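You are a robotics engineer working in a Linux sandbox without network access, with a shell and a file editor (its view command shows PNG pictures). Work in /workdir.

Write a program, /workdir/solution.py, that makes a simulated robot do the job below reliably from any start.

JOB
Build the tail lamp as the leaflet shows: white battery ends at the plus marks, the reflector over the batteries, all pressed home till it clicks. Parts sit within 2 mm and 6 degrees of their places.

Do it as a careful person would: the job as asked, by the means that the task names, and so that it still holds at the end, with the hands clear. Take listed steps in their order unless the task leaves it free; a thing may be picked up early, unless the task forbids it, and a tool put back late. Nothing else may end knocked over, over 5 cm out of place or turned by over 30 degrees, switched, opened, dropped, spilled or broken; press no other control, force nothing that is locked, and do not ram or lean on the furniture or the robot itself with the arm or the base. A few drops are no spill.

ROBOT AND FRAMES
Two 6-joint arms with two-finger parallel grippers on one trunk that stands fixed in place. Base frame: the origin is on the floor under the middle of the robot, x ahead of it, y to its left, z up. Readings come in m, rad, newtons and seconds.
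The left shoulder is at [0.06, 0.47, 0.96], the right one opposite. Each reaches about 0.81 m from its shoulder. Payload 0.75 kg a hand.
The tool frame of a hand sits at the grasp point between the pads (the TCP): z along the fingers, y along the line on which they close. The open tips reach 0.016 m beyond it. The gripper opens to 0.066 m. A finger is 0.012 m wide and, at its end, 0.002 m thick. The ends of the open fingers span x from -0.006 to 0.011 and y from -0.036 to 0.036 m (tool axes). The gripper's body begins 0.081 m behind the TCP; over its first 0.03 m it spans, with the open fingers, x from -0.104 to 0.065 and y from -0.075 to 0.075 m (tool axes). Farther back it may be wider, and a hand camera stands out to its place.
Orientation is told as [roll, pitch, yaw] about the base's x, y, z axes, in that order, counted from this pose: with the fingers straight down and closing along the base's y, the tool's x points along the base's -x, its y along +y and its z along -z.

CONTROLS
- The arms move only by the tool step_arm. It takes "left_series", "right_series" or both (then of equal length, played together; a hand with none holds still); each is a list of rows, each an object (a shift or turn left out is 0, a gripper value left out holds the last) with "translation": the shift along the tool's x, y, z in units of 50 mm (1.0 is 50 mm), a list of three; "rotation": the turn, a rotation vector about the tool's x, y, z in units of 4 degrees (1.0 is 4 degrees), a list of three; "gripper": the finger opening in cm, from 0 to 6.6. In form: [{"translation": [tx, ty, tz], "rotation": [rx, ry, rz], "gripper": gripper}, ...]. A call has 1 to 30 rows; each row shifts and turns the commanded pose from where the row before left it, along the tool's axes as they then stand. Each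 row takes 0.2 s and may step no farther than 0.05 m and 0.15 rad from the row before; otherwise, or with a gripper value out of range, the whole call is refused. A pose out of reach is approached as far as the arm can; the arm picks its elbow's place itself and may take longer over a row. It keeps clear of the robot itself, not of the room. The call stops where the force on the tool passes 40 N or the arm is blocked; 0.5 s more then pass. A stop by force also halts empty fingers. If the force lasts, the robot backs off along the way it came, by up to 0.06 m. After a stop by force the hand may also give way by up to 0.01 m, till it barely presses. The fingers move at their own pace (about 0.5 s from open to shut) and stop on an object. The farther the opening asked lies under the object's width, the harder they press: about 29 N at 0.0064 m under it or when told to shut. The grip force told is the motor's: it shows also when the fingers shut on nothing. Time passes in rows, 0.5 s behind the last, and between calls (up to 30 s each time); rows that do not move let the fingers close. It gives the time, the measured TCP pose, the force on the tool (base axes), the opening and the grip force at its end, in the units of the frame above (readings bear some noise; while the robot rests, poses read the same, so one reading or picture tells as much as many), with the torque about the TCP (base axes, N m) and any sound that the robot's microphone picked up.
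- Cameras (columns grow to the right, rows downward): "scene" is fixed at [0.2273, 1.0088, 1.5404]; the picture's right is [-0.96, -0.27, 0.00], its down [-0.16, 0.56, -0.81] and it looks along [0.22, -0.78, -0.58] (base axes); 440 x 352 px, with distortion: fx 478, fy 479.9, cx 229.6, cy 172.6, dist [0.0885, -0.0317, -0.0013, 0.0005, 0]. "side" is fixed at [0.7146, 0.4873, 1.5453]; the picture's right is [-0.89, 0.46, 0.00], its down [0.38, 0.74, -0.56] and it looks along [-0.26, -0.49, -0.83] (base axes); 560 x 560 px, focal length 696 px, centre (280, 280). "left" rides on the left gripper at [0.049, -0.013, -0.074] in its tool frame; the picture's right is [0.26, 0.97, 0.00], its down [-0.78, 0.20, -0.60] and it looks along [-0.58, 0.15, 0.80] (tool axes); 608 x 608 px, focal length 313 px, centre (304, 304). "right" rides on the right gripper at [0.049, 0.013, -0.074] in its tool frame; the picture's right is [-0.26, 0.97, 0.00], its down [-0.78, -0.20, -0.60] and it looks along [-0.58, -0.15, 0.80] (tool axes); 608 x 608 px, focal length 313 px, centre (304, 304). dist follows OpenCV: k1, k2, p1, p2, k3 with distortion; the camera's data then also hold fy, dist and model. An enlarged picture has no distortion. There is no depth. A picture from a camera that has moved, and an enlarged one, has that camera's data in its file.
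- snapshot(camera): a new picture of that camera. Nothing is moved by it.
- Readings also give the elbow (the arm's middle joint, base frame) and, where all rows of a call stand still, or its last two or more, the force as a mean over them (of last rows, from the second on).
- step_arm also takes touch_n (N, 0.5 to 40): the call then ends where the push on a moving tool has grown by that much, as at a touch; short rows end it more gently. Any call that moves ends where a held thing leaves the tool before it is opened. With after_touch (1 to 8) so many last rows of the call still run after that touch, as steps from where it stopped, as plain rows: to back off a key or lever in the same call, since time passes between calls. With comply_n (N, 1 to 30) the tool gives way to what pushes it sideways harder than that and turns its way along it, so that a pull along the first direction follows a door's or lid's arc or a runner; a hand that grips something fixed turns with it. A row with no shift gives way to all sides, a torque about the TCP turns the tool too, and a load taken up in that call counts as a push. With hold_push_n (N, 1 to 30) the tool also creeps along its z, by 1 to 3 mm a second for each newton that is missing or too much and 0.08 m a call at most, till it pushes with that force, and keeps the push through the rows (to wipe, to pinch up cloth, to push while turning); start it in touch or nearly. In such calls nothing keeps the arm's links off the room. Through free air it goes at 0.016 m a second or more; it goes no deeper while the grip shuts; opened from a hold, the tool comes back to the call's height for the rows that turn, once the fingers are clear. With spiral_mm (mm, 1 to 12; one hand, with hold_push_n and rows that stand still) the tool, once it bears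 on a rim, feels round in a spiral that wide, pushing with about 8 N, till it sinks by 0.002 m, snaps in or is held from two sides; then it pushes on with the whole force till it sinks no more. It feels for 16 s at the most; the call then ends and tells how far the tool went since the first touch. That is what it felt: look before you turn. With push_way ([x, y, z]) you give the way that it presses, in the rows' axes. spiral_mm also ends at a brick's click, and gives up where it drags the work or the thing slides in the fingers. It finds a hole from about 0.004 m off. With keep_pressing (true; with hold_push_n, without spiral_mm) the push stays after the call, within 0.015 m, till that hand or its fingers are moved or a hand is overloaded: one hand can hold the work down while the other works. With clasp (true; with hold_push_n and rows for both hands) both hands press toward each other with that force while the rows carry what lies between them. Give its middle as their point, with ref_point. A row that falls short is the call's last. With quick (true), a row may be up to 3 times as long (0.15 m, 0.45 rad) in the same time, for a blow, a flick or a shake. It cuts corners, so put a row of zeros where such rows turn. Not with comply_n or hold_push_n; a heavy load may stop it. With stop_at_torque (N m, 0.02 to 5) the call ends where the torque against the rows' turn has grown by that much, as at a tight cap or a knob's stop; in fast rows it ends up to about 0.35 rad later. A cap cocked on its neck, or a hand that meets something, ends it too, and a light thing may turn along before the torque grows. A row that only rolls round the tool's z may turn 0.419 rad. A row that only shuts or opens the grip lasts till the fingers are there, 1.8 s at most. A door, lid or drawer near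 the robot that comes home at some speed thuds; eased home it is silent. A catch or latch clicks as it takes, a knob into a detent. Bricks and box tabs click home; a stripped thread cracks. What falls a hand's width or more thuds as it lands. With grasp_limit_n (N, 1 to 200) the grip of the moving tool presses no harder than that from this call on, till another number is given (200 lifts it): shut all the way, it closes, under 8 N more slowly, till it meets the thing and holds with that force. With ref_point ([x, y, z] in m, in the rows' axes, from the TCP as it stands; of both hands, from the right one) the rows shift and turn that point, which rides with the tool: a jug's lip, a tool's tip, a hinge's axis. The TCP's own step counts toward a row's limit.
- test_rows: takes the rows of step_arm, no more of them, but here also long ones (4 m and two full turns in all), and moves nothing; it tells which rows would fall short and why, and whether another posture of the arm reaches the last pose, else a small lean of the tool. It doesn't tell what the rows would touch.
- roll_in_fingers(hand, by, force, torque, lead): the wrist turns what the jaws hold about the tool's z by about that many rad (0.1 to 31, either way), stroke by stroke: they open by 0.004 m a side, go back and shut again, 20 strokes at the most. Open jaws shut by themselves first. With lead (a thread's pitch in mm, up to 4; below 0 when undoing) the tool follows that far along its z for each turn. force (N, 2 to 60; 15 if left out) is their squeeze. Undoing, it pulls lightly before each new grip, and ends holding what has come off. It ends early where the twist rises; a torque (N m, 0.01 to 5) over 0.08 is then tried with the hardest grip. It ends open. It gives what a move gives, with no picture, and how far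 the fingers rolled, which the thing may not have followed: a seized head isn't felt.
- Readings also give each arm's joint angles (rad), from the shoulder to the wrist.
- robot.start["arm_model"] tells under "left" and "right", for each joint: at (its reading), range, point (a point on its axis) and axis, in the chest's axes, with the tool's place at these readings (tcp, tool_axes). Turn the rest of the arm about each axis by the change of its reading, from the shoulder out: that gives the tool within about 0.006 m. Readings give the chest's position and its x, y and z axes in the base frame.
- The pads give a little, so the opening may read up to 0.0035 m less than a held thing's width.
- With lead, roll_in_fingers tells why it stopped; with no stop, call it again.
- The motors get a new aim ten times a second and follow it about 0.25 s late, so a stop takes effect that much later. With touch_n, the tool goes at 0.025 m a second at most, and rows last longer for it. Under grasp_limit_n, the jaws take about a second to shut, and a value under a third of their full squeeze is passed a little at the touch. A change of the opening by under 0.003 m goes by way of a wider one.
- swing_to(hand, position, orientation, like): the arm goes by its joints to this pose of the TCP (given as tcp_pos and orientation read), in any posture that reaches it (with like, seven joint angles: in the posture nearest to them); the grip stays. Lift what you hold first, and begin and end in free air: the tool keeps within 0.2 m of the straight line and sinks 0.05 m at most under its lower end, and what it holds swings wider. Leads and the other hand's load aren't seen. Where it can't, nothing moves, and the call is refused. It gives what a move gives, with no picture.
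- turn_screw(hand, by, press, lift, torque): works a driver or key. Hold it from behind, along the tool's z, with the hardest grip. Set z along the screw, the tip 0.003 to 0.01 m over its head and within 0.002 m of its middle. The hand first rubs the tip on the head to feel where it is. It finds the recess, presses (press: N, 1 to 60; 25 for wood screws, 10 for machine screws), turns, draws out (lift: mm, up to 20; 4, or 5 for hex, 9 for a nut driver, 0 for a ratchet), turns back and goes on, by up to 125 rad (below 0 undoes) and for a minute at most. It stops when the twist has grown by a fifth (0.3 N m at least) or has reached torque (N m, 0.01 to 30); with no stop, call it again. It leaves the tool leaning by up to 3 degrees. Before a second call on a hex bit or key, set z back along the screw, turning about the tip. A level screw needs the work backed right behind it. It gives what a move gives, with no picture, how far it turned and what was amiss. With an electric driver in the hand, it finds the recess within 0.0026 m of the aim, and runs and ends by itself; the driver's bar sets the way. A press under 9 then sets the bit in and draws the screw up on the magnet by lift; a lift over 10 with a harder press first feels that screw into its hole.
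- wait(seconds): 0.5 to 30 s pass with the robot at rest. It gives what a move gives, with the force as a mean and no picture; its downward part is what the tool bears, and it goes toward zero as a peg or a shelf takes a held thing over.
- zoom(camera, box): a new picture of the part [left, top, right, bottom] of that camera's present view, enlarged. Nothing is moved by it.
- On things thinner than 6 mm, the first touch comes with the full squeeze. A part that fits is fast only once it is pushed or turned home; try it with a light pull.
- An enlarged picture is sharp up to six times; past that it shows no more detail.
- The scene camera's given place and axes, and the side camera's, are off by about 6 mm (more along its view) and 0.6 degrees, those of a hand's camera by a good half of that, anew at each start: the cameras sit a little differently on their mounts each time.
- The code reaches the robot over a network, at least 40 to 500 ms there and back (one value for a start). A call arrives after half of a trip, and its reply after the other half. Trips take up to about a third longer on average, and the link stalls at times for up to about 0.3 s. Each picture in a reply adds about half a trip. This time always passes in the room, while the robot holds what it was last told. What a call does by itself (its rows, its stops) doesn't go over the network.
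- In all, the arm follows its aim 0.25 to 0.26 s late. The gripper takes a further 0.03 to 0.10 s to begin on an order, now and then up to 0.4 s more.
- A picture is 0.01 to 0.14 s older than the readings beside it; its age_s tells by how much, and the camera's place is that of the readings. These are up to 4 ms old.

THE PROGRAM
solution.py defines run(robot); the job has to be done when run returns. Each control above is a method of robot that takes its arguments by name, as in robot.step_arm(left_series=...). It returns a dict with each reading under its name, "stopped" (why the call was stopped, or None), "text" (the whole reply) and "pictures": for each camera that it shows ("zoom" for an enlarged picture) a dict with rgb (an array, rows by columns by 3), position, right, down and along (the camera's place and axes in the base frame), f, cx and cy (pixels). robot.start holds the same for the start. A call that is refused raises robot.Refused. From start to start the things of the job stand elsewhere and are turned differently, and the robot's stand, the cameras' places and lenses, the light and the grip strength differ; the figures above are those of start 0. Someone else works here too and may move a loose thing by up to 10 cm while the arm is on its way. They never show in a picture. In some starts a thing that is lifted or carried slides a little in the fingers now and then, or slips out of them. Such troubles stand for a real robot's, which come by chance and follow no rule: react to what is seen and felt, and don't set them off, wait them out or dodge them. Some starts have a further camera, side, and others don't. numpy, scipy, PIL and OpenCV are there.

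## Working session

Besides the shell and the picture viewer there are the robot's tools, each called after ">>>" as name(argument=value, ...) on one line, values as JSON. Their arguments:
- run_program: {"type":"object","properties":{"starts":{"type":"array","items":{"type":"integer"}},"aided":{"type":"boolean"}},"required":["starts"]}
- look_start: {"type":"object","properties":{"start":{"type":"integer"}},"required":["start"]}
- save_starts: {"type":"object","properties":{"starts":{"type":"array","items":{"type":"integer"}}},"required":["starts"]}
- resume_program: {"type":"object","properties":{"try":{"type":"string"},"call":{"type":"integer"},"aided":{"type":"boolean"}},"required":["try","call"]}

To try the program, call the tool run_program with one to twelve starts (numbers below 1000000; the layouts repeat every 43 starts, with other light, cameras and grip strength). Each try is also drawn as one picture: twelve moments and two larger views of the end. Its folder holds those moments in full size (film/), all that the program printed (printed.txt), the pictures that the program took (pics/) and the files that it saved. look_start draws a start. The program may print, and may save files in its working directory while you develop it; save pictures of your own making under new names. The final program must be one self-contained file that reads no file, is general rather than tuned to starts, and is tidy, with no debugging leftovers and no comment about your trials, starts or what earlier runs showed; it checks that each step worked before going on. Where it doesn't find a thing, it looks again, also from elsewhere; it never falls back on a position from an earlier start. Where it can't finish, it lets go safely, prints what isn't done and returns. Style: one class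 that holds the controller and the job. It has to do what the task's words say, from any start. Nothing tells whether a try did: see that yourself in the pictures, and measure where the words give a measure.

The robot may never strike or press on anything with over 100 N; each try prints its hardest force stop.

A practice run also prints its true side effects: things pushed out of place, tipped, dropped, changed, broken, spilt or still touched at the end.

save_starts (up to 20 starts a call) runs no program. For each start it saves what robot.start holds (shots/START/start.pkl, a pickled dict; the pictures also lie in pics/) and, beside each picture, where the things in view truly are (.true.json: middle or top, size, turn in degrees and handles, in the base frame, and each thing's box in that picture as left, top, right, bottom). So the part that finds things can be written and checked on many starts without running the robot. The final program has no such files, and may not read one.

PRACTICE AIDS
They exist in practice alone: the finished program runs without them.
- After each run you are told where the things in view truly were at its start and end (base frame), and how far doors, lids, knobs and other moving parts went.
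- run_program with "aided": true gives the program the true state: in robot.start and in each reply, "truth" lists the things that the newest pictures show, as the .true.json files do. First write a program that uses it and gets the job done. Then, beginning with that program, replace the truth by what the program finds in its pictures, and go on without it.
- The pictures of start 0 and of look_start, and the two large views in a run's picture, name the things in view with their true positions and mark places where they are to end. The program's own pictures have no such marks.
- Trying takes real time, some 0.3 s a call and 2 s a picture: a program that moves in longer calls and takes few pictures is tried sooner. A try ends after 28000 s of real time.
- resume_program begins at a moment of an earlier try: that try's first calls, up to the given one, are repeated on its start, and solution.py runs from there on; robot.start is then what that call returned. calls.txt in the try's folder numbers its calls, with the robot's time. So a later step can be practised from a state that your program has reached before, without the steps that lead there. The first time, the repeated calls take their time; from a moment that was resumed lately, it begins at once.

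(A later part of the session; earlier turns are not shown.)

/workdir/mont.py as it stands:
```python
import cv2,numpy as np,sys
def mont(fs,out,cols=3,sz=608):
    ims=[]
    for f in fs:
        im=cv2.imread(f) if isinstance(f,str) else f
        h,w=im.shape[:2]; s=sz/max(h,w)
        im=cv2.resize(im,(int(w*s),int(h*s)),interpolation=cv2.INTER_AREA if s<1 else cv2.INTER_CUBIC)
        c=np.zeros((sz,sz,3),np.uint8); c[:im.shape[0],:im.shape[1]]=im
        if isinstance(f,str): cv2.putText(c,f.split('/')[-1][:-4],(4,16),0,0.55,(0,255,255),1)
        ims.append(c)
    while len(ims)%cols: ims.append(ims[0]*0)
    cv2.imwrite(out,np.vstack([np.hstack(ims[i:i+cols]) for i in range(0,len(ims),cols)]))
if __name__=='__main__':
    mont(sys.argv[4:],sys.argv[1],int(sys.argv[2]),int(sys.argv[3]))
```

```bash
cd /workdir && awk '$1>=200 && $1<=299' runs/022_start3/printed.txt | cut -c1-200
```

```text
 201   held 0.55/622[-0.1  0.   1.9 -1.   0.   0. ] width 57.1
 204   cmp 0.56/620[ 0.1 -0.   0.  -0.1 -0.1  0. ] 0.45/1298[ 0.1  0.4  0.3  0.1 -0.1  0. ] REL [-2.3 -0.2 25.5 -0.3  0.6 -0.1]
 212    home True 7 [-0.3  0.4  1.2  0.2  0.1  0. ] q3 0.95
 213   cmp 0.59/620[-0.  -0.   0.   0.  -0.1  0. ] 0.34/1263[ 0.7  0.1  0.8 -0.9 -0.1 -0.3] REL [-3.   1.9 11.5 -3.1 -1.9  0.2]
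 214       rel [-1.2  0.1  7.3 -3.5 -2.4  0.5] F [-4.8 10.3  2.6] want [0.  7.4 0.  0.  0.  0. ] got [-0.4  6.4  1.6  2.1  3.7  4.1]
 214    home True 1 [-0.2  1.1  0.  -0.3  0.6 -0.5] q3 0.95
 215       rel [ 0.1 -1.3  7.7 -3.9 -2.9  0.6] F [ 3.5 -5.9 -1.9] want [ 1.9  0.   0.   0.  17.5  0. ] got [-0.3  0.7 -3.   1.2 12.5  0.5]
 216       rel [ 0.4 -1.1  6.1 -3.9 -3.   0.6] F [-2.1  2.7  3.9] want [0.  9.4 0.  0.  0.  0. ] got [ 0.2  4.1 -2.9  1.8  0.7 -0.2]
 217       rel [-0.4 -2.6  5.8  0.3  0.1  0.6] F [  5.4 -13.   -0.4] want [  -2.3  -75.8  177.6   -3.3 -187.3    7.4] got [  -5.7  -79.9  164.9   -1.3 -174.8   12.1]
 218   cmp 0.56/620[ 0.   0.   0.  -0.   0.1 -0. ] 0.33/1105[ 1.2 -0.2  0.2 -0.3  1.2  1.5] REL [-1.4  0.2  5.6  0.5 -1.1 -0.9]
 218   lowered [-1.4  0.2  5.6]
 220   cmp 0.60/620[-0.  -0.  -0.  -0.  -0.1  0. ] 0.32/1312[ 1.   0.4 -0.4  1.3 -1.5 -0.1] 0.31/1322[ 0.  -0.4  0.3 -0.4  0.7 -0. ] REL [-1.  -0.9 20.  -1.3 -0.2 -0.6]
 222    home True 1 [-0.5 -0.2  0.8 -0.1  0.1 -0.2] q3 0.97
 223   cmp 0.59/620[-0.  0.  0.  0.  0. -0.] 0.33/1258[ 0.2 -0.1  0.1 -0.6  0.   0.2] REL [-2.3  3.  12.6 -3.1 -2.  -0.1]
 224       rel [-0.5  1.   6.6 -3.6 -2.5 -0.1] F [-3.8  7.8  3. ] want [0.  9.4 0.  0.  0.  0. ] got [0.1 9.3 2.4 0.3 0.1 0.3]
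 224    home True 1 [-0.8  0.2  0.7 -0.1  0.6  0.1] q3 0.97
 225       rel [ 1.3 -3.2  7.4 -4.4 -3.5  0.2] F [-3.1  8.7 -0.1] want [ 0.1  0.   0.   0.  19.9  0. ] got [-4.1  0.3 -4.   6.  25.6 -3.4]
 226       rel [ 1.9 -3.8  5.7 -4.7 -3.8  0.1] F [-4.8 11.7  4.9] want [0. 9. 0. 0. 0. 0.] got [-0.2  6.3 -6.8  1.5  7.9 -2.4]
 227       rel [ 1.9 -4.1  5.8  0.5  0.3  0. ] F [  4.7 -12.2   0.3] want [  -0.6  -89.5  204.3   -9.1 -219.5   22.2] got [  -1.7  -97.2  198.9   -7.3 -216.3   20.6]
 228   cmp 0.57/620[ 0.  -0.   0.   0.   0.5  0. ] 0.34/1057[ 0.9 -0.1  0.4 -0.6  1.2  0.5] REL [-1.1  0.   5.3  1.1 -0.4 -0.4]
 228   lowered [-1.1  0.   5.3]
 230   cmp 0.60/620[-0. -0. -0.  0. -0. -0.] 0.30/1319[ 0.3 -0.1 -1.7  0.6 -0.5 -0.7] 0.32/1289[ 0.1 -0.5  0.2 -0.9  0.5 -0.2] REL [-0.6 -0.3 19.1  1.8 -1.3 -0.5]
 232   cmp 0.58/620[-0.  0.  0. -0. -0.  0.] 0.33/1383[ 0.2 -0.4 -0.7  0.3 -0.1 -0.2] REL [-2.5  3.3 15.1 -4.1 -2.  -0.1]
 233       rel [-0.2  0.8  7.8 -4.9 -2.6 -0.1] F [-4.   7.9  2.3] want [ 0. 14.  0.  0.  0.  0.] got [ 0.1 14.2 -2.5  0.2  6.8  0.4]
 233    home True 1 [-0.1  0.8 -0.5  1.2  0.7  0. ] q3 0.99
 234       rel [ 0.2 -1.5  8.7 -5.6 -2.9  0.2] F [ 2.7 -6.1 -0.9] want [ 1.9  0.   0.   0.  18.4  0. ] got [-0.8  2.2 -7.4 -2.4 18.1  1.7]
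 235       rel [ 1.2 -2.7  5.  -6.1 -3.3  0.2] F [-4.7 12.2  4. ] want [ 0.  11.4  0.   0.   0.   0. ] got [ 0.   9.5 -5.9  0.3  7.3 -0. ]
 236       rel [ 0.8 -2.4  6.   0.5  0.2  0.4] F [  4.8 -11.9  -0.6] want [  -8.3 -100.2  221.2    7.2 -239.9   14.1] got [  -9.7 -105.5  209.7   10.5 -232.6   16.6]
 237   cmp 0.55/620[ 0.   0.  -0.  -0.1 -0.1  0. ] 0.33/1072[ 1.5 -2.1  0.5 -0.6  0.   0.9] 0.33/1072[ 1.5 -2.1  0.5 -0.6  0.   0.9] REL [-0.4  2.2  5.5  1.   0.1 -0.5]
 237   lowered [-1.4  2.1  5.5]
 239   cmp 0.59/620[-0.   0.  -0.   0.1 -0.2 -0. ] 0.33/1371[ 0.1 -0.2  0.2 -0.   0.2 -0.3] 0.33/1371[ 0.1 -0.2  0.2 -0.1  0.2 -0.3] REL [-2.   3.  21.   1.3 -0.4 -0.3]
 240    home True 1 [ 1.6  0.1 -0.2 -0.2 -0.  -0.3] q3 1.17
 242   cmp 0.62/620[-0. -0. -0.  0. -0.  0.] 0.33/1360[ 0.3 -0.3 -0.4  0.3  0.1 -0.1] 0.33/1367[ 0.3 -0.3 -0.5  0.4 -0.  -0.1] REL [-4.9  3.5 15.  -4.1 -1.8 -0. ]
 243       rel [-2.   1.7  7.2 -5.  -2.4 -0.1] F [-4.6  8.1  2.7] want [ 0.  13.9  0.   0.   0.   0. ] got [ 1.6 15.7 -3.5  0.2  5.8  0.2]
 243    home True 1 [-0.3 -0.6  0.1  1.2  0.6  0.1] q3 1.02
 244       rel [ 0.4 -1.7  8.3 -5.9 -3.2 -0.1] F [ 2.2 -5.8 -0.9] want [ 0.4  0.   0.   0.  23.3  0. ] got [-0.3 -0.1 -3.7  1.1 25.  -2.9]
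 245       rel [ 1.3 -2.4  5.8 -6.3 -3.6  0. ] F [-4.2 10.7  5.1] want [ 0.  10.8  0.   0.   0.   0. ] got [-0.2  7.2 -5.6  2.2  6.7  0.3]
 246       rel [ 2.3 -2.4  5.1  0.2  0.2  0.1] F [ 3.2 -8.8 -1.3] want [  -7.5  -97.9  219.7    1.7 -244.7   22.8] got [  -6.3 -102.7  210.4    2.3 -234.9   24.4]
 247   cmp 0.55/619[-0.  -0.   0.1 -0.  -0.7 -0. ] 0.34/1039[-1.5 -0.1  0.1  0.8 -0.8  0.5] REL [ 0.6  0.   5.1 -0.7  0.3 -0.3]
 247   lowered [1.6 0.2 5.1]
 249   cmp 0.58/619[ 0.   0.  -0.   0.  -0.1  0. ] 0.32/1301[ 1.1 -0.1 -0.8  0.3 -0.9 -0.2] 0.32/1301[ 0.8 -0.3  0.2 -0.3  0.2 -0.1] REL [ 0.1  0.5 20.7 -0.2 -0.1 -0.2]
 256    home True 6 [-0.1 -0.6 -0.6  0.1 -0.  -0.1] q3 1.09
 257   cmp 0.62/619[ 0.  0.  0.  0.  0. -0.] 0.31/1331[-0.  -0.6 -0.3  0.3 -0.1 -0.8] 0.32/1328[-0.2 -0.7 -0.6 -1.1  0.2 -0.5] REL [-2.5  3.7 14.7 -2.7 -2.1  0.5]
 258       rel [-1.   2.4  7.6 -3.2 -2.5  0.5] F [-2.1  4.9  2.5] want [ 0.  13.4  0.   0.   0.   0. ] got [ 0.  13.6 -1.8  0.2 -0.5  0.5]
 258    home True 1 [-0.3 -1.2 -0.4 -0.5  0.6 -0.6] q3 1.08
 259       rel [ 1.4  0.1  8.9 -4.  -3.2  0.6] F [-0.3  1.1  0.5] want [-0.2  0.   0.   0.  24.9  0. ] got [ 0.1 -0.  -5.4  3.7 23.7 -2.3]
 260       rel [ 2.1  0.1  5.6 -4.1 -3.4  0.6] F [-3.4  6.7  4.8] want [ 0.  12.1  0.   0.   0.   0. ] got [ 0.7  6.4 -0.6  0.4 -3.   0.5]
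 261       rel [0.7 1.3 6.1 0.9 0.6 0.3] F [  5.5 -10.9  -0.5] want [   0.3  -70.3  165.5  -18.2 -186.    22.5] got [  -0.4  -77.4  158.3  -18.8 -189.8   27.6]
 262   cmp 0.53/596[ 0.   0.   0.  -0.1 -1.3 -0. ] 0.32/1115[ 1.3 -2.2  0.4  0.3 -0.2  0.5] 0.32/1114[ 1.3 -2.2  0.4  0.3 -0.2  0.5] REL [-1.3  2.2  5.7  0.5 -0.5 -0.2]
 262   lowered [-1.3  2.2  5.7]
 264   cmp 0.57/596[ 0.  -0.   0.   0.1 -0.3  0. ] 0.33/1366[ 0.3 -0.1  0.4 -0.8 -0.4 -0.8] REL [-1.2  1.9 19.4  1.4 -0.5  0.7]
 266   cmp 0.59/596[-0.  0.  0.  0. -0. -0.] 0.33/1343[ 0.3 -0.4 -0.9  0.   0.3 -0.2] 0.33/1345[ 0.2 -0.4 -1.   0.   0.4 -0.2] REL [-1.5  4.5 16.4 -3.5 -2.4 -0.1]
 269    home True 3 [-0.3 -0.  -0.9  0.3  0.1 -0.1] q3 1.11
 270   cmp 0.62/596[ 0. -0.  0.  0. -0.  0.] 0.30/1330[-0.   0.2 -0.2 -0.1 -0.   0.1] 0.30/1331[-0.   0.1 -0.3 -0.3 -0.   0.1] REL [-0.3  2.9 14.6 -3.7 -2.  -0. ]
 271       rel [ 1.1  2.4 10.2 -4.1 -2.3 -0.2] F [-3.3  6.3  4.6] want [ 0.  13.2  0.   0.   0.   0. ] got [ 0.8  8.9 -1.9  0.8  1.6 -1.9]
 272       rel [ 1.3  1.8  7.1 -4.6 -2.5 -0.2] F [-3.5  7.1  3.1] want [0.  5.4 0.  0.  0.  0. ] got [ 0.1  9.9 -8.1 -1.   6.6  0.2]
 272    home True 2 [-0.6 -0.1  0.2  0.8  0.6  0.1] q3 1.10
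 273       rel [ 2.2 -1.   8.9 -5.3 -2.9  0.2] F [ 2.4 -4.4 -1.8] want [ 0.8  0.   0.   0.  21.2  0. ] got [-0.4 -0.8 -5.1 -1.8 21.2  3.1]
 274       rel [ 2.9 -1.1  6.5 -5.4 -3.1  0.2] F [-3.7  7.1  5.2] want [ 0. 12.  0.  0.  0.  0.] got [ 0.2  3.7  1.2  1.6 -2.4 -0. ]
 275       rel [ 2.1 -1.4  6.2  0.7  0.3  0.4] F [  3.7 -11.6  -0.5] want [  -6.2  -77.3  181.2   -6.4 -209.1   28.6] got [  -8.8  -86.7  177.    -3.5 -209.    31.2]
 276   cmp 0.54/596[ 0.1  0.   0.  -0.  -1.3 -0.1] 0.31/1121[ 2.8 -1.1  0.1  0.5 -0.1 -0.7] 0.31/1121[ 2.8 -1.1  0.1  0.5 -0.2 -0.7] REL [-0.7  1.6  6.1  0.2 -0.7  1.1]
 276   lowered [-2.8  1.2  6.1]
 278   cmp 0.56/596[ 0.  -0.   0.   0.1 -0.3  0. ] 0.33/1373[ 0.4 -1.4  0.2 -0.3 -0.  -0.3] 0.33/1373[ 0.4 -1.4  0.2 -0.3 -0.  -0.3] REL [-1.3  1.5 19.7  0.2 -1.2  1.6]
 281    home True 2 [-0.3 -0.2 -0.6  0.2  0.1  0.3] q3 1.16
 282   cmp 0.63/596[-0. -0. -0.  0.  0. -0.] 0.23/1294[-0.7 -0.  -1.   0.3  0.4  0. ] 0.26/1291[-0.1  0.6  0.1  1.9 -0.3  0.9] REL [-4.2  2.6 13.8 -5.8 -1.6 -1.2]
 284    home True 2 [-0.2  0.6  0.2 -0.1  0.  -0.2] q3 1.20
 285   cmp 0.62/596[ 0.  0.  0.  0. -0. -0.] 0.27/1300[-1.1  0.1 -0.1  0.2 -0.3 -0.3] 0.27/1297[-0.9  0.1 -0.2  0.8 -0.8 -0.1] REL [-3.4  1.9 13.4 -4.4 -1.1  0.2]
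 292    home True 7 [-0.4  0.1 -0.5 -0.1  0.1  0. ] q3 1.19
 293   cmp 0.62/596[-0.  0. -0. -0. -0.  0.] 0.29/1291[-0.2 -0.1  0.2  0.1 -0.1  0.2] 0.28/1293[-0.6 -0.2 -1.2 -0.7  0.4  0.3] REL [-4.2  2.3 13.8 -3.7 -1.8 -0.3]
 294       rel [-2.5  0.1  7.5 -4.2 -2.2 -0.2] F [-2.8  5.4  2.7] want [ 0.  11.8  0.   0.   0.   0. ] got [ 0.1 10.   2.9 -0.2 -0.6  0.8]
 294    home True 1 [-0.9  0.9 -0.2  0.5  0.4  0.2] q3 1.20
 295       rel [-0.5 -1.5  7.4 -4.8 -2.7 -0.2] F [ 0.8  1.3 -0.7] want [ 1.1  0.   0.   0.  16.1  0. ] got [ 1.6  0.6 -1.6 -0.2 14.  -0.7]
 296       rel [-0.4 -1.7  5.9 -4.9 -2.7 -0.3] F [-3.3  8.6  4.6] want [0.  9.5 0.  0.  0.  0. ] got [-0.   2.7  0.2 -0.4 -2.  -0.8]
 297       rel [-1.  -1.3  9.   0.4  0.9  0.1] F [ 3.1 -8.4  2.6] want [  -6.2  -60.7  149.9   -2.2 -182.7   30.7] got [  -4.3  -75.3  146.6  -12.2 -178.7   38.9]
 298   cmp 0.60/595[-0. -0. -0. -0.  0.  0.] 0.30/1140[-0.2 -0.6 -0.1 -0.6  0.7 -0.2] 0.30/1140[-0.2 -0.6 -0.1 -0.6  0.7 -0.2] REL [-2.1  0.1  9.1  0.9  0.2  0.3]
 298   lowered [0.  0.5 9.1]
 299  FIT_IN raised seated False clock 818.9
 299  put_down (368 49 760.0 71°)
```

```bash
cd /workdir && awk '$1>=228 && $1<=290' runs/022_start9/printed.txt | cut -c1-200; echo; awk '$1>=255 && $1<=324' runs/022_start10/printed.txt | cut -c1-200
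```

```text
 228   cmp 0.57/606[-0.  -0.   0.   0.1  0.1 -0. ] 0.47/1428[ 0.1  0.3 -0.1 -0.  -0.1  0. ] REL [ 2.6 -0.  25.6 -0.4 -0.3 -0.1]
 229    home True 1 [-2.2  0.8 -2.7  0.4  0.3  0. ] q3 1.30
 231    home True 1 [-0.5 -0.2 -0.1 -0.3  0.1 -0.2] q3 1.16
 232   cmp 0.60/605[ 0.   0.   0.  -0.1 -0.   0. ] 0.47/1208[ 0.   0.1 -0.2 -0.   0.1  0. ] REL [-1.9 -2.9 13.7  4.  -2.1  0.3]
 233       rel [-0.3 -0.4  8.2  4.7 -2.6 -0. ] F [-0.3  1.1  2.1] want [ 0.  12.3  0.   0.   0.   0. ] got [ 0.6 10.9 -0.2 -4.1  3.9 -3.3]
 233    home True 1 [-1.3 -0.7 -0.8 -0.9  0.7  0.1] q3 1.16
 234       rel [ 0.9  1.7  8.2  5.2 -3.   0. ] F [ 3.2 -4.4 -0.5] want [-1.6  0.   0.   0.  13.6  0. ] got [ 0.6  1.  -1.4 -3.  12.6  2.1]
 235       rel [ 1.5  2.8  6.1  5.5 -3.2 -0.1] F [-5.8  7.6  7.5] want [ 0.  11.4  0.   0.   0.   0. ] got [ 0.3  4.   0.3 -1.5  1.6 -0.3]
 236       rel [ 1.6  3.9  4.5 -0.3  0.2 -0.1] F [ 5.6 -7.4 -0.2] want [  -7.7  -76.6  174.9   14.9 -209.3  -10.3] got [  -6.6  -83.2  170.4   17.3 -203.9  -12.3]
 237   cmp 0.50/606[-0.1  0.   0.  -0.1  0.6 -0. ] 0.48/1139[ 0.  -0.3  0.2  0.1 -0.1 -0.4] REL [-0.1  0.3  4.4 -0.4  0.9  0.3]
 237   lowered [-0.1  0.3  4.4]
 239   cmp 0.58/606[ 0.1 -0.  -0.   0.1 -0.1  0. ] 0.46/1379[ 0.5  1.  -0.2  0.4 -0.1  0.3] REL [-0.3 -0.1 20.4 -0.7  0.9  0. ]
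 242    home True 2 [ 0.3 -0.2  0.5 -0.3  0.1  0.3] q3 1.18
 243   cmp 0.60/606[-0.  -0.   0.   0.1 -0.  -0. ] 0.45/1181[ 0.1  0.3  0.  -0.   0.1 -0.1] REL [-2.8 -3.2 12.9  4.1 -2.  -0.2]
 244       rel [-2.1 -1.5  7.1  4.7 -2.2 -0.2] F [-2.   2.3  2.6] want [ 0. 11.  0.  0.  0.  0.] got [-0.1 11.8 -1.1 -0.2 -0.4  0.9]
 244    home True 1 [ 0.5  0.5  0.1 -0.9  0.3  0.2] q3 1.17
 245       rel [ 1.1  2.6  7.3  6.  -2.6  0.1] F [ 1.4 -2.7 -1.4] want [-3.9  0.   0.   0.  23.4  0. ] got [-3.4  0.6 -0.4  1.8 23.3  0.4]
 246       rel [ 0.9  2.3  6.1  6.  -2.5  0.2] F [-3.5  4.6  4.7] want [0.  9.7 0.  0.  0.  0. ] got [-0.6  3.5 -2.5  2.  -1.   0.3]
 247       rel [ 1.   1.3  6.6 -0.5  0.3 -0. ] F [ 4.4 -5.8  1.9] want [  -1.9  -78.4  177.8   -1.2 -213.4   -0.6] got [  -1.9  -85.8  166.6    0.  -204.4   -1.7]
 248   cmp 0.56/606[-0.   0.   0.2 -0.1  0.   0. ] 0.43/1160[-0.1  2.2  0.2  0.5 -0.1  0.6] REL [ 0.1 -2.1  6.6 -1.1  0.4 -0.6]
 248   lowered [ 0.1 -2.1  6.6]
 250   cmp 0.57/606[ 0.1 -0.  -0.   0.  -0.1 -0. ] 0.45/1289[ 0.2 -0.2 -0.1  0.1 -0.2 -0.1] REL [ 0.1 -2.2 21.  -1.1  0.4 -0.6]
 254    home True 3 [ 0.4 -0.3  0.4 -0.1 -0.1 -0.1] q3 1.20
 255   cmp 0.59/606[-0.   0.  -0.  -0.1  0.  -0. ] 0.39/1192[-0.1  0.1 -0.2  0.2 -0.1 -0. ] REL [-1.6 -2.5 13.2  3.6 -1.7  0.1]
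 256       rel [-0.4  0.5  6.7  4.5 -2.   0.2] F [-6.   6.8  2.8] want [ 0.  11.5  0.   0.   0.   0. ] got [-0.2 12.8 -0.2  0.5  3.8  1.4]
 256    home True 1 [-0.2 -1.2  0.6 -0.7  0.2 -0.2] q3 1.20
 257       rel [ 1.8  2.6  7.4  5.4 -2.2  0.5] F [-3.8  3.6 -0.1] want [-4.   0.   0.   0.  15.6  0. ] got [-3.6  0.7 -3.1  3.8 17.4 -0.4]
 258       rel [ 1.5  1.3  6.6  5.3 -2.1  0.5] F [-2.3  3.8  6.5] want [0.  9.9 0.  0.  0.  0. ] got [-0.8  5.3 -7.7  0.7  1.6 -1.1]
 259       rel [ 0.8 -0.4  6.4 -0.5  0.5 -0.2] F [ 5.4 -8.  -0.6] want [  -0.6  -68.3  158.9   -4.  -191.2   -4.9] got [  -1.1  -73.1  143.4    1.1 -181.9  -11.6]
 260   cmp 0.58/606[-0.1  0.   0.  -0.   0.   0. ] 0.38/1117[ 1.4  2.6  0.1 -0.3 -0.3 -0.4] REL [-0.4 -2.4  6.3 -0.2  0.8  0.2]
 260   lowered [-1.4 -2.7  6.3]
 262   cmp 0.56/606[ 0.1 -0.  -0.   0.  -0.  -0. ] 0.42/1280[-0.1  0.2 -0.4  0.1 -0.5 -0.2] REL [-0.2 -2.5 22.2 -0.2  1.3  0.3]
 263    home True 1 [-0.5  1.2  1.   0.1 -0.5  0.4] q3 1.32
 265   cmp 0.58/606[ 0.  0.  0. -0.  0. -0.] 0.35/1131[ 0.4  0.2 -0.4  0.1  0.1  0. ] REL [-3.5 -4.  14.3  3.6 -1.8  0.2]
 266       rel [-2.6 -1.5  8.   4.4 -2.1  0.1] F [-2.7  4.7  2.6] want [ 0.  13.7  0.   0.   0.   0. ] got [-0.1 12.5 -0.5  0.3  2.2 -0.6]
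 266    home True 1 [-0.1  0.1 -0.8 -0.6  0.2 -0.1] q3 1.19
 267       rel [-0.6  2.1 10.9  5.6 -2.7  0.2] F [-1.1  0.9  0.5] want [-3.2  0.   0.   0.  19.6  0. ] got [ 0.1  0.1 -8.9 -1.8 33.6  0.7]
 268       rel [-0.5  1.6  8.   6.  -3.   0.3] F [-4.4  8.1  9. ] want [ 0.  16.8  0.   0.   0.   0. ] got [ -0.4  12.5 -13.4  -0.6   8.8   1.1]
 269       rel [-0.9  1.1  7.2 -0.6  0.2 -0. ] F [ 3.8 -7.   1.4] want [  -4.1  -78.7  182.8    2.7 -221.9   -4.1] got [  -2.1  -88.2  173.8    2.4 -213.6   -3. ]
 270   cmp 0.56/607[-0.1 -0.   0.  -0.1  0.8 -0. ] 0.39/1132[ 0.4  0.7  0.  -0.1 -0.4 -0.4] REL [-1.4 -1.   7.2 -0.6  1.3  0.3]
 270   lowered [-0.4 -0.7  7.2]
 272   cmp 0.57/607[ 0.1 -0.  -0.   0.   0.   0. ] 0.39/1335[-0.2  0.2  0.6  0.2  0.5  0.3] REL [-1.1 -0.9 22.1 -0.5  0.7 -0. ]
 275    home True 2 [-0.2 -0.   1.3 -0.3 -0.  -0.1] q3 1.20
 276   cmp 0.61/607[-0.  0.  0. -0.  0. -0.] 0.36/1197[ 0.3  0.  -0.5  0.1 -0.4 -0.3] REL [-2.3 -3.  12.6  4.  -1.5  0.4]
 277       rel [-2.4 -2.4  8.2  4.2 -1.5  0.5] F [-2.2  1.8  2.1] want [ 0.  10.5  0.   0.   0.   0. ] got [-0.3  9.8 -2.8  1.9 -2.2  0.3]
 278       rel [-3.3 -3.5  9.7  4.3 -1.3  0.6] F [-6.   6.7  4.5] want [0.  2.1 0.  0.  0.  0. ] got [-0.5  1.8 -9.2  3.8  6.8 -0.4]
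 279       rel [-4.1 -3.6  9.4  4.5 -1.2  0.6] F [-1.4  1.5  5.3] want [0. 5. 0. 0. 0. 0.] got [ 0.2  3.2 -5.3  3.1  3.8 -1.1]
 280       rel [-4.6 -4.9  9.4  4.4 -1.1  0.6] F [-1.5  1.   5.8] want [0.  4.6 0.  0.  0.  0. ] got [-0.5  4.3 -8.4  1.1  3.  -0.7]
 281       rel [-6.  -7.7  9.3  4.1 -0.9  0.7] F [-2.2  2.5  5.3] want [0.  4.7 0.  0.  0.  0. ] got [ -0.3   6.2 -12.4   1.8   0.    0.2]
 282       rel [ -7.7 -11.    9.7   3.7  -0.6   0.6] F [ 1.8 -3.1  5.6] want [0.  4.9 0.  0.  0.  0. ] got [  0.3   6.2 -14.3   0.8  -0.1  -1.4]
 283       rel [ -8.5 -12.9   9.6   3.7  -0.6   0.7] F [-3.9  6.5  5.2] want [0.  6.2 0.  0.  0.  0. ] got [ -0.    7.9 -15.2   0.5   7.3   0.7]
 283    home False 7 [ 6.8 11.7 -3.3  0.  -1.3 -0.6] q3 1.13
 284       rel [-1.5 -1.5 13.2  7.6 -2.3  1. ] F [-2.   1.  -0.7] want [-6.6  0.   0.   0.  80.   0. ] got [ -3.6   5.2 -18.1  -0.1  86.1  -0.3]
 285       rel [-1.8 -2.   8.2  7.9 -2.3  1.1] F [-3.7  4.6  7.2] want [ 0.  21.3  0.   0.   0.   0. ] got [ -0.7  15.8 -12.6   1.7   3.   -0.4]
 286       rel [-3.9 -5.9 11.3 -1.3  0.7  0.2] F [ 1.  -2.2  5.4] want [   5.  -102.7  228.8  -22.6 -269.6    5. ] got [   6.5 -118.   215.5  -19.4 -267.     7. ]
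 287   cmp 0.60/608[-0.  -0.   0.1  0.1  0.9  0. ] 0.36/1038[ 4.5  3.8 -0.5 -0.6 -1.8 -1.3] REL [-4.  -4.1 12.  -0.7  3.4  1.5]
 287   lowered [-4.  -4.1 12. ]
 289   cmp 0.58/608[ 0.  -0.  -0.   0.   0.1 -0. ] 0.38/1141[-0.3 -0.8 -0.4  0.1 -0.5 -0.1] REL [-4.9 -4.4 26.8 -0.7  4.2  1.6]

 255   held 0.54/627[-0.1  0.3 -0.3 -0.2  0.3 -0.8] width 57.4
 257   cmp 0.55/627[ 0.1 -0.   0.   0.  -0.   0. ] 0.46/243[-0.2  1.5  0.5  0.1  0.2 -0.9] REL [-0.8 -0.4 21.3 -0.1  0.2  1. ]
 259    home True 1 [-0.6 -0.1  1.1 -0.   0.2  0.1] q3 1.16
 260   cmp 0.54/627[-0. -0.  0. -0.  0.  0.] 0.39/248[ 0.3 -0.1 -0.2  0.1  0.1  0. ] REL [-2.1 -1.5  8.5  2.2 -1.4 -0.1]
 261       rel [-1.9 -0.7  5.7  2.4 -1.5 -0.2] F [-1.9 -2.7  2.8] want [0.  6.8 0.  0.  0.  0. ] got [ 0.2  6.  -1.9 -4.6 -0.1  5. ]
 262       rel [-1.6  0.1  5.6  2.7 -1.7 -0.4] F [ -4.8 -10.2   2.9] want [0.  2.2 0.  0.  0.  0. ] got [ 0.7  1.8 -4.1 -4.4  8.   4.4]
 263       rel [-2.3  0.9  6.7  2.9 -1.6 -0.4] F [-1.5 -5.   1.5] want [0. 2. 0. 0. 0. 0.] got [-0.4 -0.6 -2.2 -4.2  2.7  0.6]
 264       rel [-2.7  0.9  6.1  2.9 -1.6 -0.6] F [-2.1 -3.1  1.7] want [0.  3.7 0.  0.  0.  0. ] got [ 0.2  2.9 -4.  -0.5  2.2  3.5]
 265       rel [-3.4  1.2  5.5  3.1 -1.5 -0.5] F [-3.1 -5.9  1.8] want [0.  2.9 0.  0.  0.  0. ] got [ 0.4  3.4 -3.7 -4.9  0.7  0.6]
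 266       rel [-3.8  1.7  5.7  3.3 -1.5 -0.5] F [-2.7 -6.   3.1] want [0.  1.8 0.  0.  0.  0. ] got [ 0.   1.  -2.7 -3.5  2.9  1.1]
 267       rel [-4.   2.   5.9  3.4 -1.6 -0.6] F [ -6.  -10.5   4.1] want [0.  2.2 0.  0.  0.  0. ] got [ 0.5  2.8 -6.7 -1.7  7.7  1.7]
 267    home False 7 [ 3.2 -3.2 -1.5 -1.2  0.5  0.6] q3 1.13
 268       rel [-2.3  3.5  6.6  4.2 -2.2 -0.6] F [1.6 1.7 0.7] want [ 6.  0.  0.  0. 23.  0.] got [ 2.   0.5 -6.3 -6.  20.2 -0.2]
 269       rel [-2.8  3.   5.8  4.2 -2.  -0.5] F [-4.2 -8.6  5. ] want [0.  9.6 0.  0.  0.  0. ] got [ 0.8  1.9 -0.  -2.7 -4.   1.7]
 270       rel [-3.7  2.5  4.6 -0.   0.7  0.3] F [4.6 9.9 0.4] want [ -24.8  -38.6  111.4   52.6 -143.3  -28.2] got [ -22.7  -43.   107.2   48.  -146.   -28.1]
 271   cmp 0.54/628[-0.4 -0.1  0.4 -0.2  1.2  0.1] 0.16/243[-1.   0.  -0.1 -0.1  0.1 -1.3] 0.39/243[ 4.9  0.  -0.3  0.1 -0.  -1.4] REL [-5.3 -0.2  5.4 -0.4  1.9  1.7]
 271   lowered [-5.3 -0.2  5.4]
 273   cmp 0.55/627[ 0.  0. -0.  0. -0.  0.] 0.44/243[ 0.   0.2  0.   0.1  0.1 -0. ] REL [-6.5  1.1 15.9 -0.   1.8  1.6]
 274    home True 1 [-1.2 -0.7  4.1 -0.3 -0.2 -0. ] q3 1.22
 279    home True 4 [-0.2  0.3  0.   0.  -0.  -0.1] q3 1.14
 280   cmp 0.53/627[-0. -0. -0.  0.  0.  0.] 0.40/270[-0.6 -0.4 -0.1 -0.  -0.1  0.5] REL [-1.7 -1.7  9.4  2.3 -1.  -0.4]
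 281       rel [-1.9 -2.   6.7  2.2 -1.  -0.3] F [ 1.  -0.7  2.5] want [0.  8.2 0.  0.  0.  0. ] got [ 0.   5.2 -0.3 -0.5 -6.1  0.9]
 282       rel [-1.1 -1.7  2.9  2.4 -1.3 -0.4] F [-3.8 -8.9  2.7] want [0. 4. 0. 0. 0. 0.] got [ 0.6  7.7 -2.7 -2.   1.   3.2]
 283       rel [-1.3 -1.5  3.   2.5 -1.3 -0.4] F [-5.1 -9.7  1.6] want [ 0.  -2.2  0.   0.   0.   0. ] got [ 0.3  0.8 -1.9 -1.8  2.3  0.7]
 284       rel [-3.3 -1.5  4.9  2.6 -0.9 -0.3] F [1.  2.1 2.4] want [ 0. -2.  0.  0.  0.  0.] got [-0.3 -0.6 -3.6 -4.7 -1.5 -0.6]
 285       rel [-3.8 -0.6  4.2  2.8 -0.9 -0.5] F [-4.3 -7.3  3.2] want [0.  1.1 0.  0.  0.  0. ] got [-0.   3.7 -4.7 -4.5  3.8  5.8]
 285    home True 5 [ 2.9 -0.5  0.1 -0.5 -0.2  0.6] q3 1.13
 286       rel [-3.4  3.3  6.2  3.5 -1.4 -1. ] F [ 0.9 -0.5  1.4] want [ 2.4  0.   0.   0.  28.1  0. ] got [-2.  -0.1 -9.8 -6.3 24.4  3.3]
 287       rel [-4.6  2.9  6.1  3.6 -1.2 -0.7] F [-1.8 -3.3  3.8] want [0.  8.9 0.  0.  0.  0. ] got [ 0.6  3.1 -4.3 -3.7 -1.1 -3.2]
 288       rel [-6.   0.6  3.6  0.   0.3  0.5] F [ 4.8 11.   0. ] want [ -23.5  -30.8   90.8   55.7 -115.1  -38.5] got [ -19.7  -25.7   68.8   57.6 -103.9  -47.7]
 289   cmp 0.54/627[-0.  -0.   0.  -0.1  0.   0. ] 0.15/243[ 1.2  0.7 -0.   0.3  0.   0.3] 0.40/243[ 6.8  1.4  0.1  0.   0.2 -1. ] REL [-6.8 -1.5  3.5 -0.   0.2  1.6]
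 289   lowered [-6.8 -1.5  3.5]
 291   cmp 0.53/627[ 0.   0.  -0.   0.  -0.1  0. ] 0.41/243[-1.5 -0.3 -0.1  0.2 -0.   1.2] REL [-8.2 -1.  15.3 -0.  -0.1  0.3]
 293    home True 2 [ 0.7 -0.6 -0.8 -0.3  1.1 -0.4] q3 1.18
 297    home True 3 [ 0.9 -0.2 -0.9 -0.  -0.2  0.2] q3 1.14
 298   cmp 0.54/628[-0.  -0.   0.  -0.1  0.   0. ] 0.42/270[ 0.2 -0.4  0.4 -0.2  0.1  0.1] REL [-2.5 -1.4  9.9  2.4 -1.  -0.3]
 300    home True 2 [-0.2  0.1  0.2 -0.2  0.2 -0.2] q3 1.15
 301   cmp 0.54/628[ 0.  0. -0.  0. -0.  0.] 0.41/270[ 0.  -0.1 -0.2 -0.1 -0.1  0. ] REL [-1.1 -1.9  9.4  2.7 -1.2  0.2]
 302       rel [ 0.2 -1.   4.   2.9 -1.6  0.2] F [-2.2 -4.1  0.8] want [0.  8.2 0.  0.  0.  0. ] got [-0.1  9.3 -0.9 -1.5 -0.7  0.6]
 302    home True 1 [ 0.  -0.2  0.2 -0.6  0.4 -0.2] q3 1.14
 303       rel [ 2.8 -1.2  3.8  3.2 -2.1  0.3] F [-1.2 -0.6 -0.1] want [-0.8  0.   0.   0.  15.9  0. ] got [ 2.6 -0.9 -0.2  0.8 12.2 -2.5]
 304       rel [ 2.9 -0.8  3.9  3.3 -2.1  0.2] F [-2.1 -6.3  3.3] want [0. 5. 0. 0. 0. 0.] got [ 0.2  0.2 -0.8 -2.5  2.5  2.3]
 305       rel [ 2.2 -2.   3.9 -0.4  0.4 -0.1] F [ 5.  11.4 -1. ] want [ -16.5  -37.3  102.2   26.6 -125.7    2.3] got [ -15.1  -38.7   92.9   30.6 -124.5    4.2]
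 306   cmp 0.54/627[-0. -0.  0.  0.  0.  0.] 0.38/245[ 1.6  2.6 -0.1  0.1 -0.1  0.7] REL [-0.6 -2.7  4.  -0.5  0.5 -0.9]
 306   lowered [-1.7 -2.6  4. ]
 308   cmp 0.54/627[ 0. -0.  0. -0. -0.  0.] 0.43/245[-0.5 -0.4 -0.1  0.1 -0.  -0. ] REL [-0.2 -2.5 12.8 -0.3 -0.  -0.7]
 309    home True 1 [ 0.1  1.2  3.1 -0.2 -0.3  0.1] q3 1.23
 317    home True 7 [ 0.4 -0.4  0.6 -0.4 -0.2  0. ] q3 1.15
 318   cmp 0.54/627[ 0. -0. -0.  0. -0.  0.] 0.37/251[ 0.2 -0.3  0.1 -0.  -0.   0.1] REL [-3.9 -0.8  8.8  2.7 -1.  -0.1]
 319       rel [-3.1 -1.3  3.4  2.6 -1.3 -0.2] F [ -4.5 -10.2   2.7] want [0.  7.2 0.  0.  0.  0. ] got [ 0.  10.2 -2.6  3.6 -3.2  1.6]
 320       rel [-4.2 -2.1  4.1  2.4 -1.1 -0.3] F [-2.3 -6.1  3.2] want [ 0.  -1.3  0.   0.   0.   0. ] got [ 0.   1.7 -5.2  2.   0.4  0. ]
 320    home True 2 [ 2.4  1.1  0.1 -0.1  0.   0.3] q3 1.14
 321       rel [-1.4 -0.3  4.1  2.7 -2.1 -0.8] F [-0.9 -0.6  0.1] want [-0.6  0.   0.   0.  28.   0. ] got [ 0.   0.6 -6.5  3.2 24.3  1.7]
 322       rel [-1.9 -0.3  3.3  2.7 -2.2 -1.2] F [-1.8 -3.4  3.3] want [0.  5.5 0.  0.  0.  0. ] got [ 0.3  5.2 -8.1 -0.6  5.4  8.2]
 323       rel [-1.6 -0.7  1.1 -0.2  0.4  0. ] F [ 3.7  9.4 -1.9] want [ -16.6  -39.4  104.4   27.4 -125.7  -26.8] got [ -15.   -39.4  103.    26.5 -132.6  -23.5]
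 324   cmp 0.55/627[-0.  0.  0.  0.  0.  0.] 0.41/243[-1.3  0.1  0.1  0.   0.1  0.1] REL [ 0.2  0.   1.  -0.3  0.3 -0.1]
 324   lowered [ 1.3 -0.1  1. ]
```

```bash
cd /workdir && python3 mont.py v/a.png 3 640 runs/022_start3/d0204_cmp.jpg runs/022_start3/d0213_cmp.jpg runs/022_start3/d0218_cmp.jpg runs/022_start3/d0228_cmp.jpg runs/022_start3/d0237_cmp.jpg runs/022_start3/d0247_cmp.jpg; python3 mont.py v/b.png 3 640 runs/022_start9/d0232_cmp.jpg runs/022_start9/d0237_cmp.jpg runs/022_start9/d0248_cmp.jpg runs/022_start9/d0265_cmp.jpg runs/022_start9/d0398_*.jpg runs/022_start9/d0413_cmp.jpg
```

```text
(no output)
```

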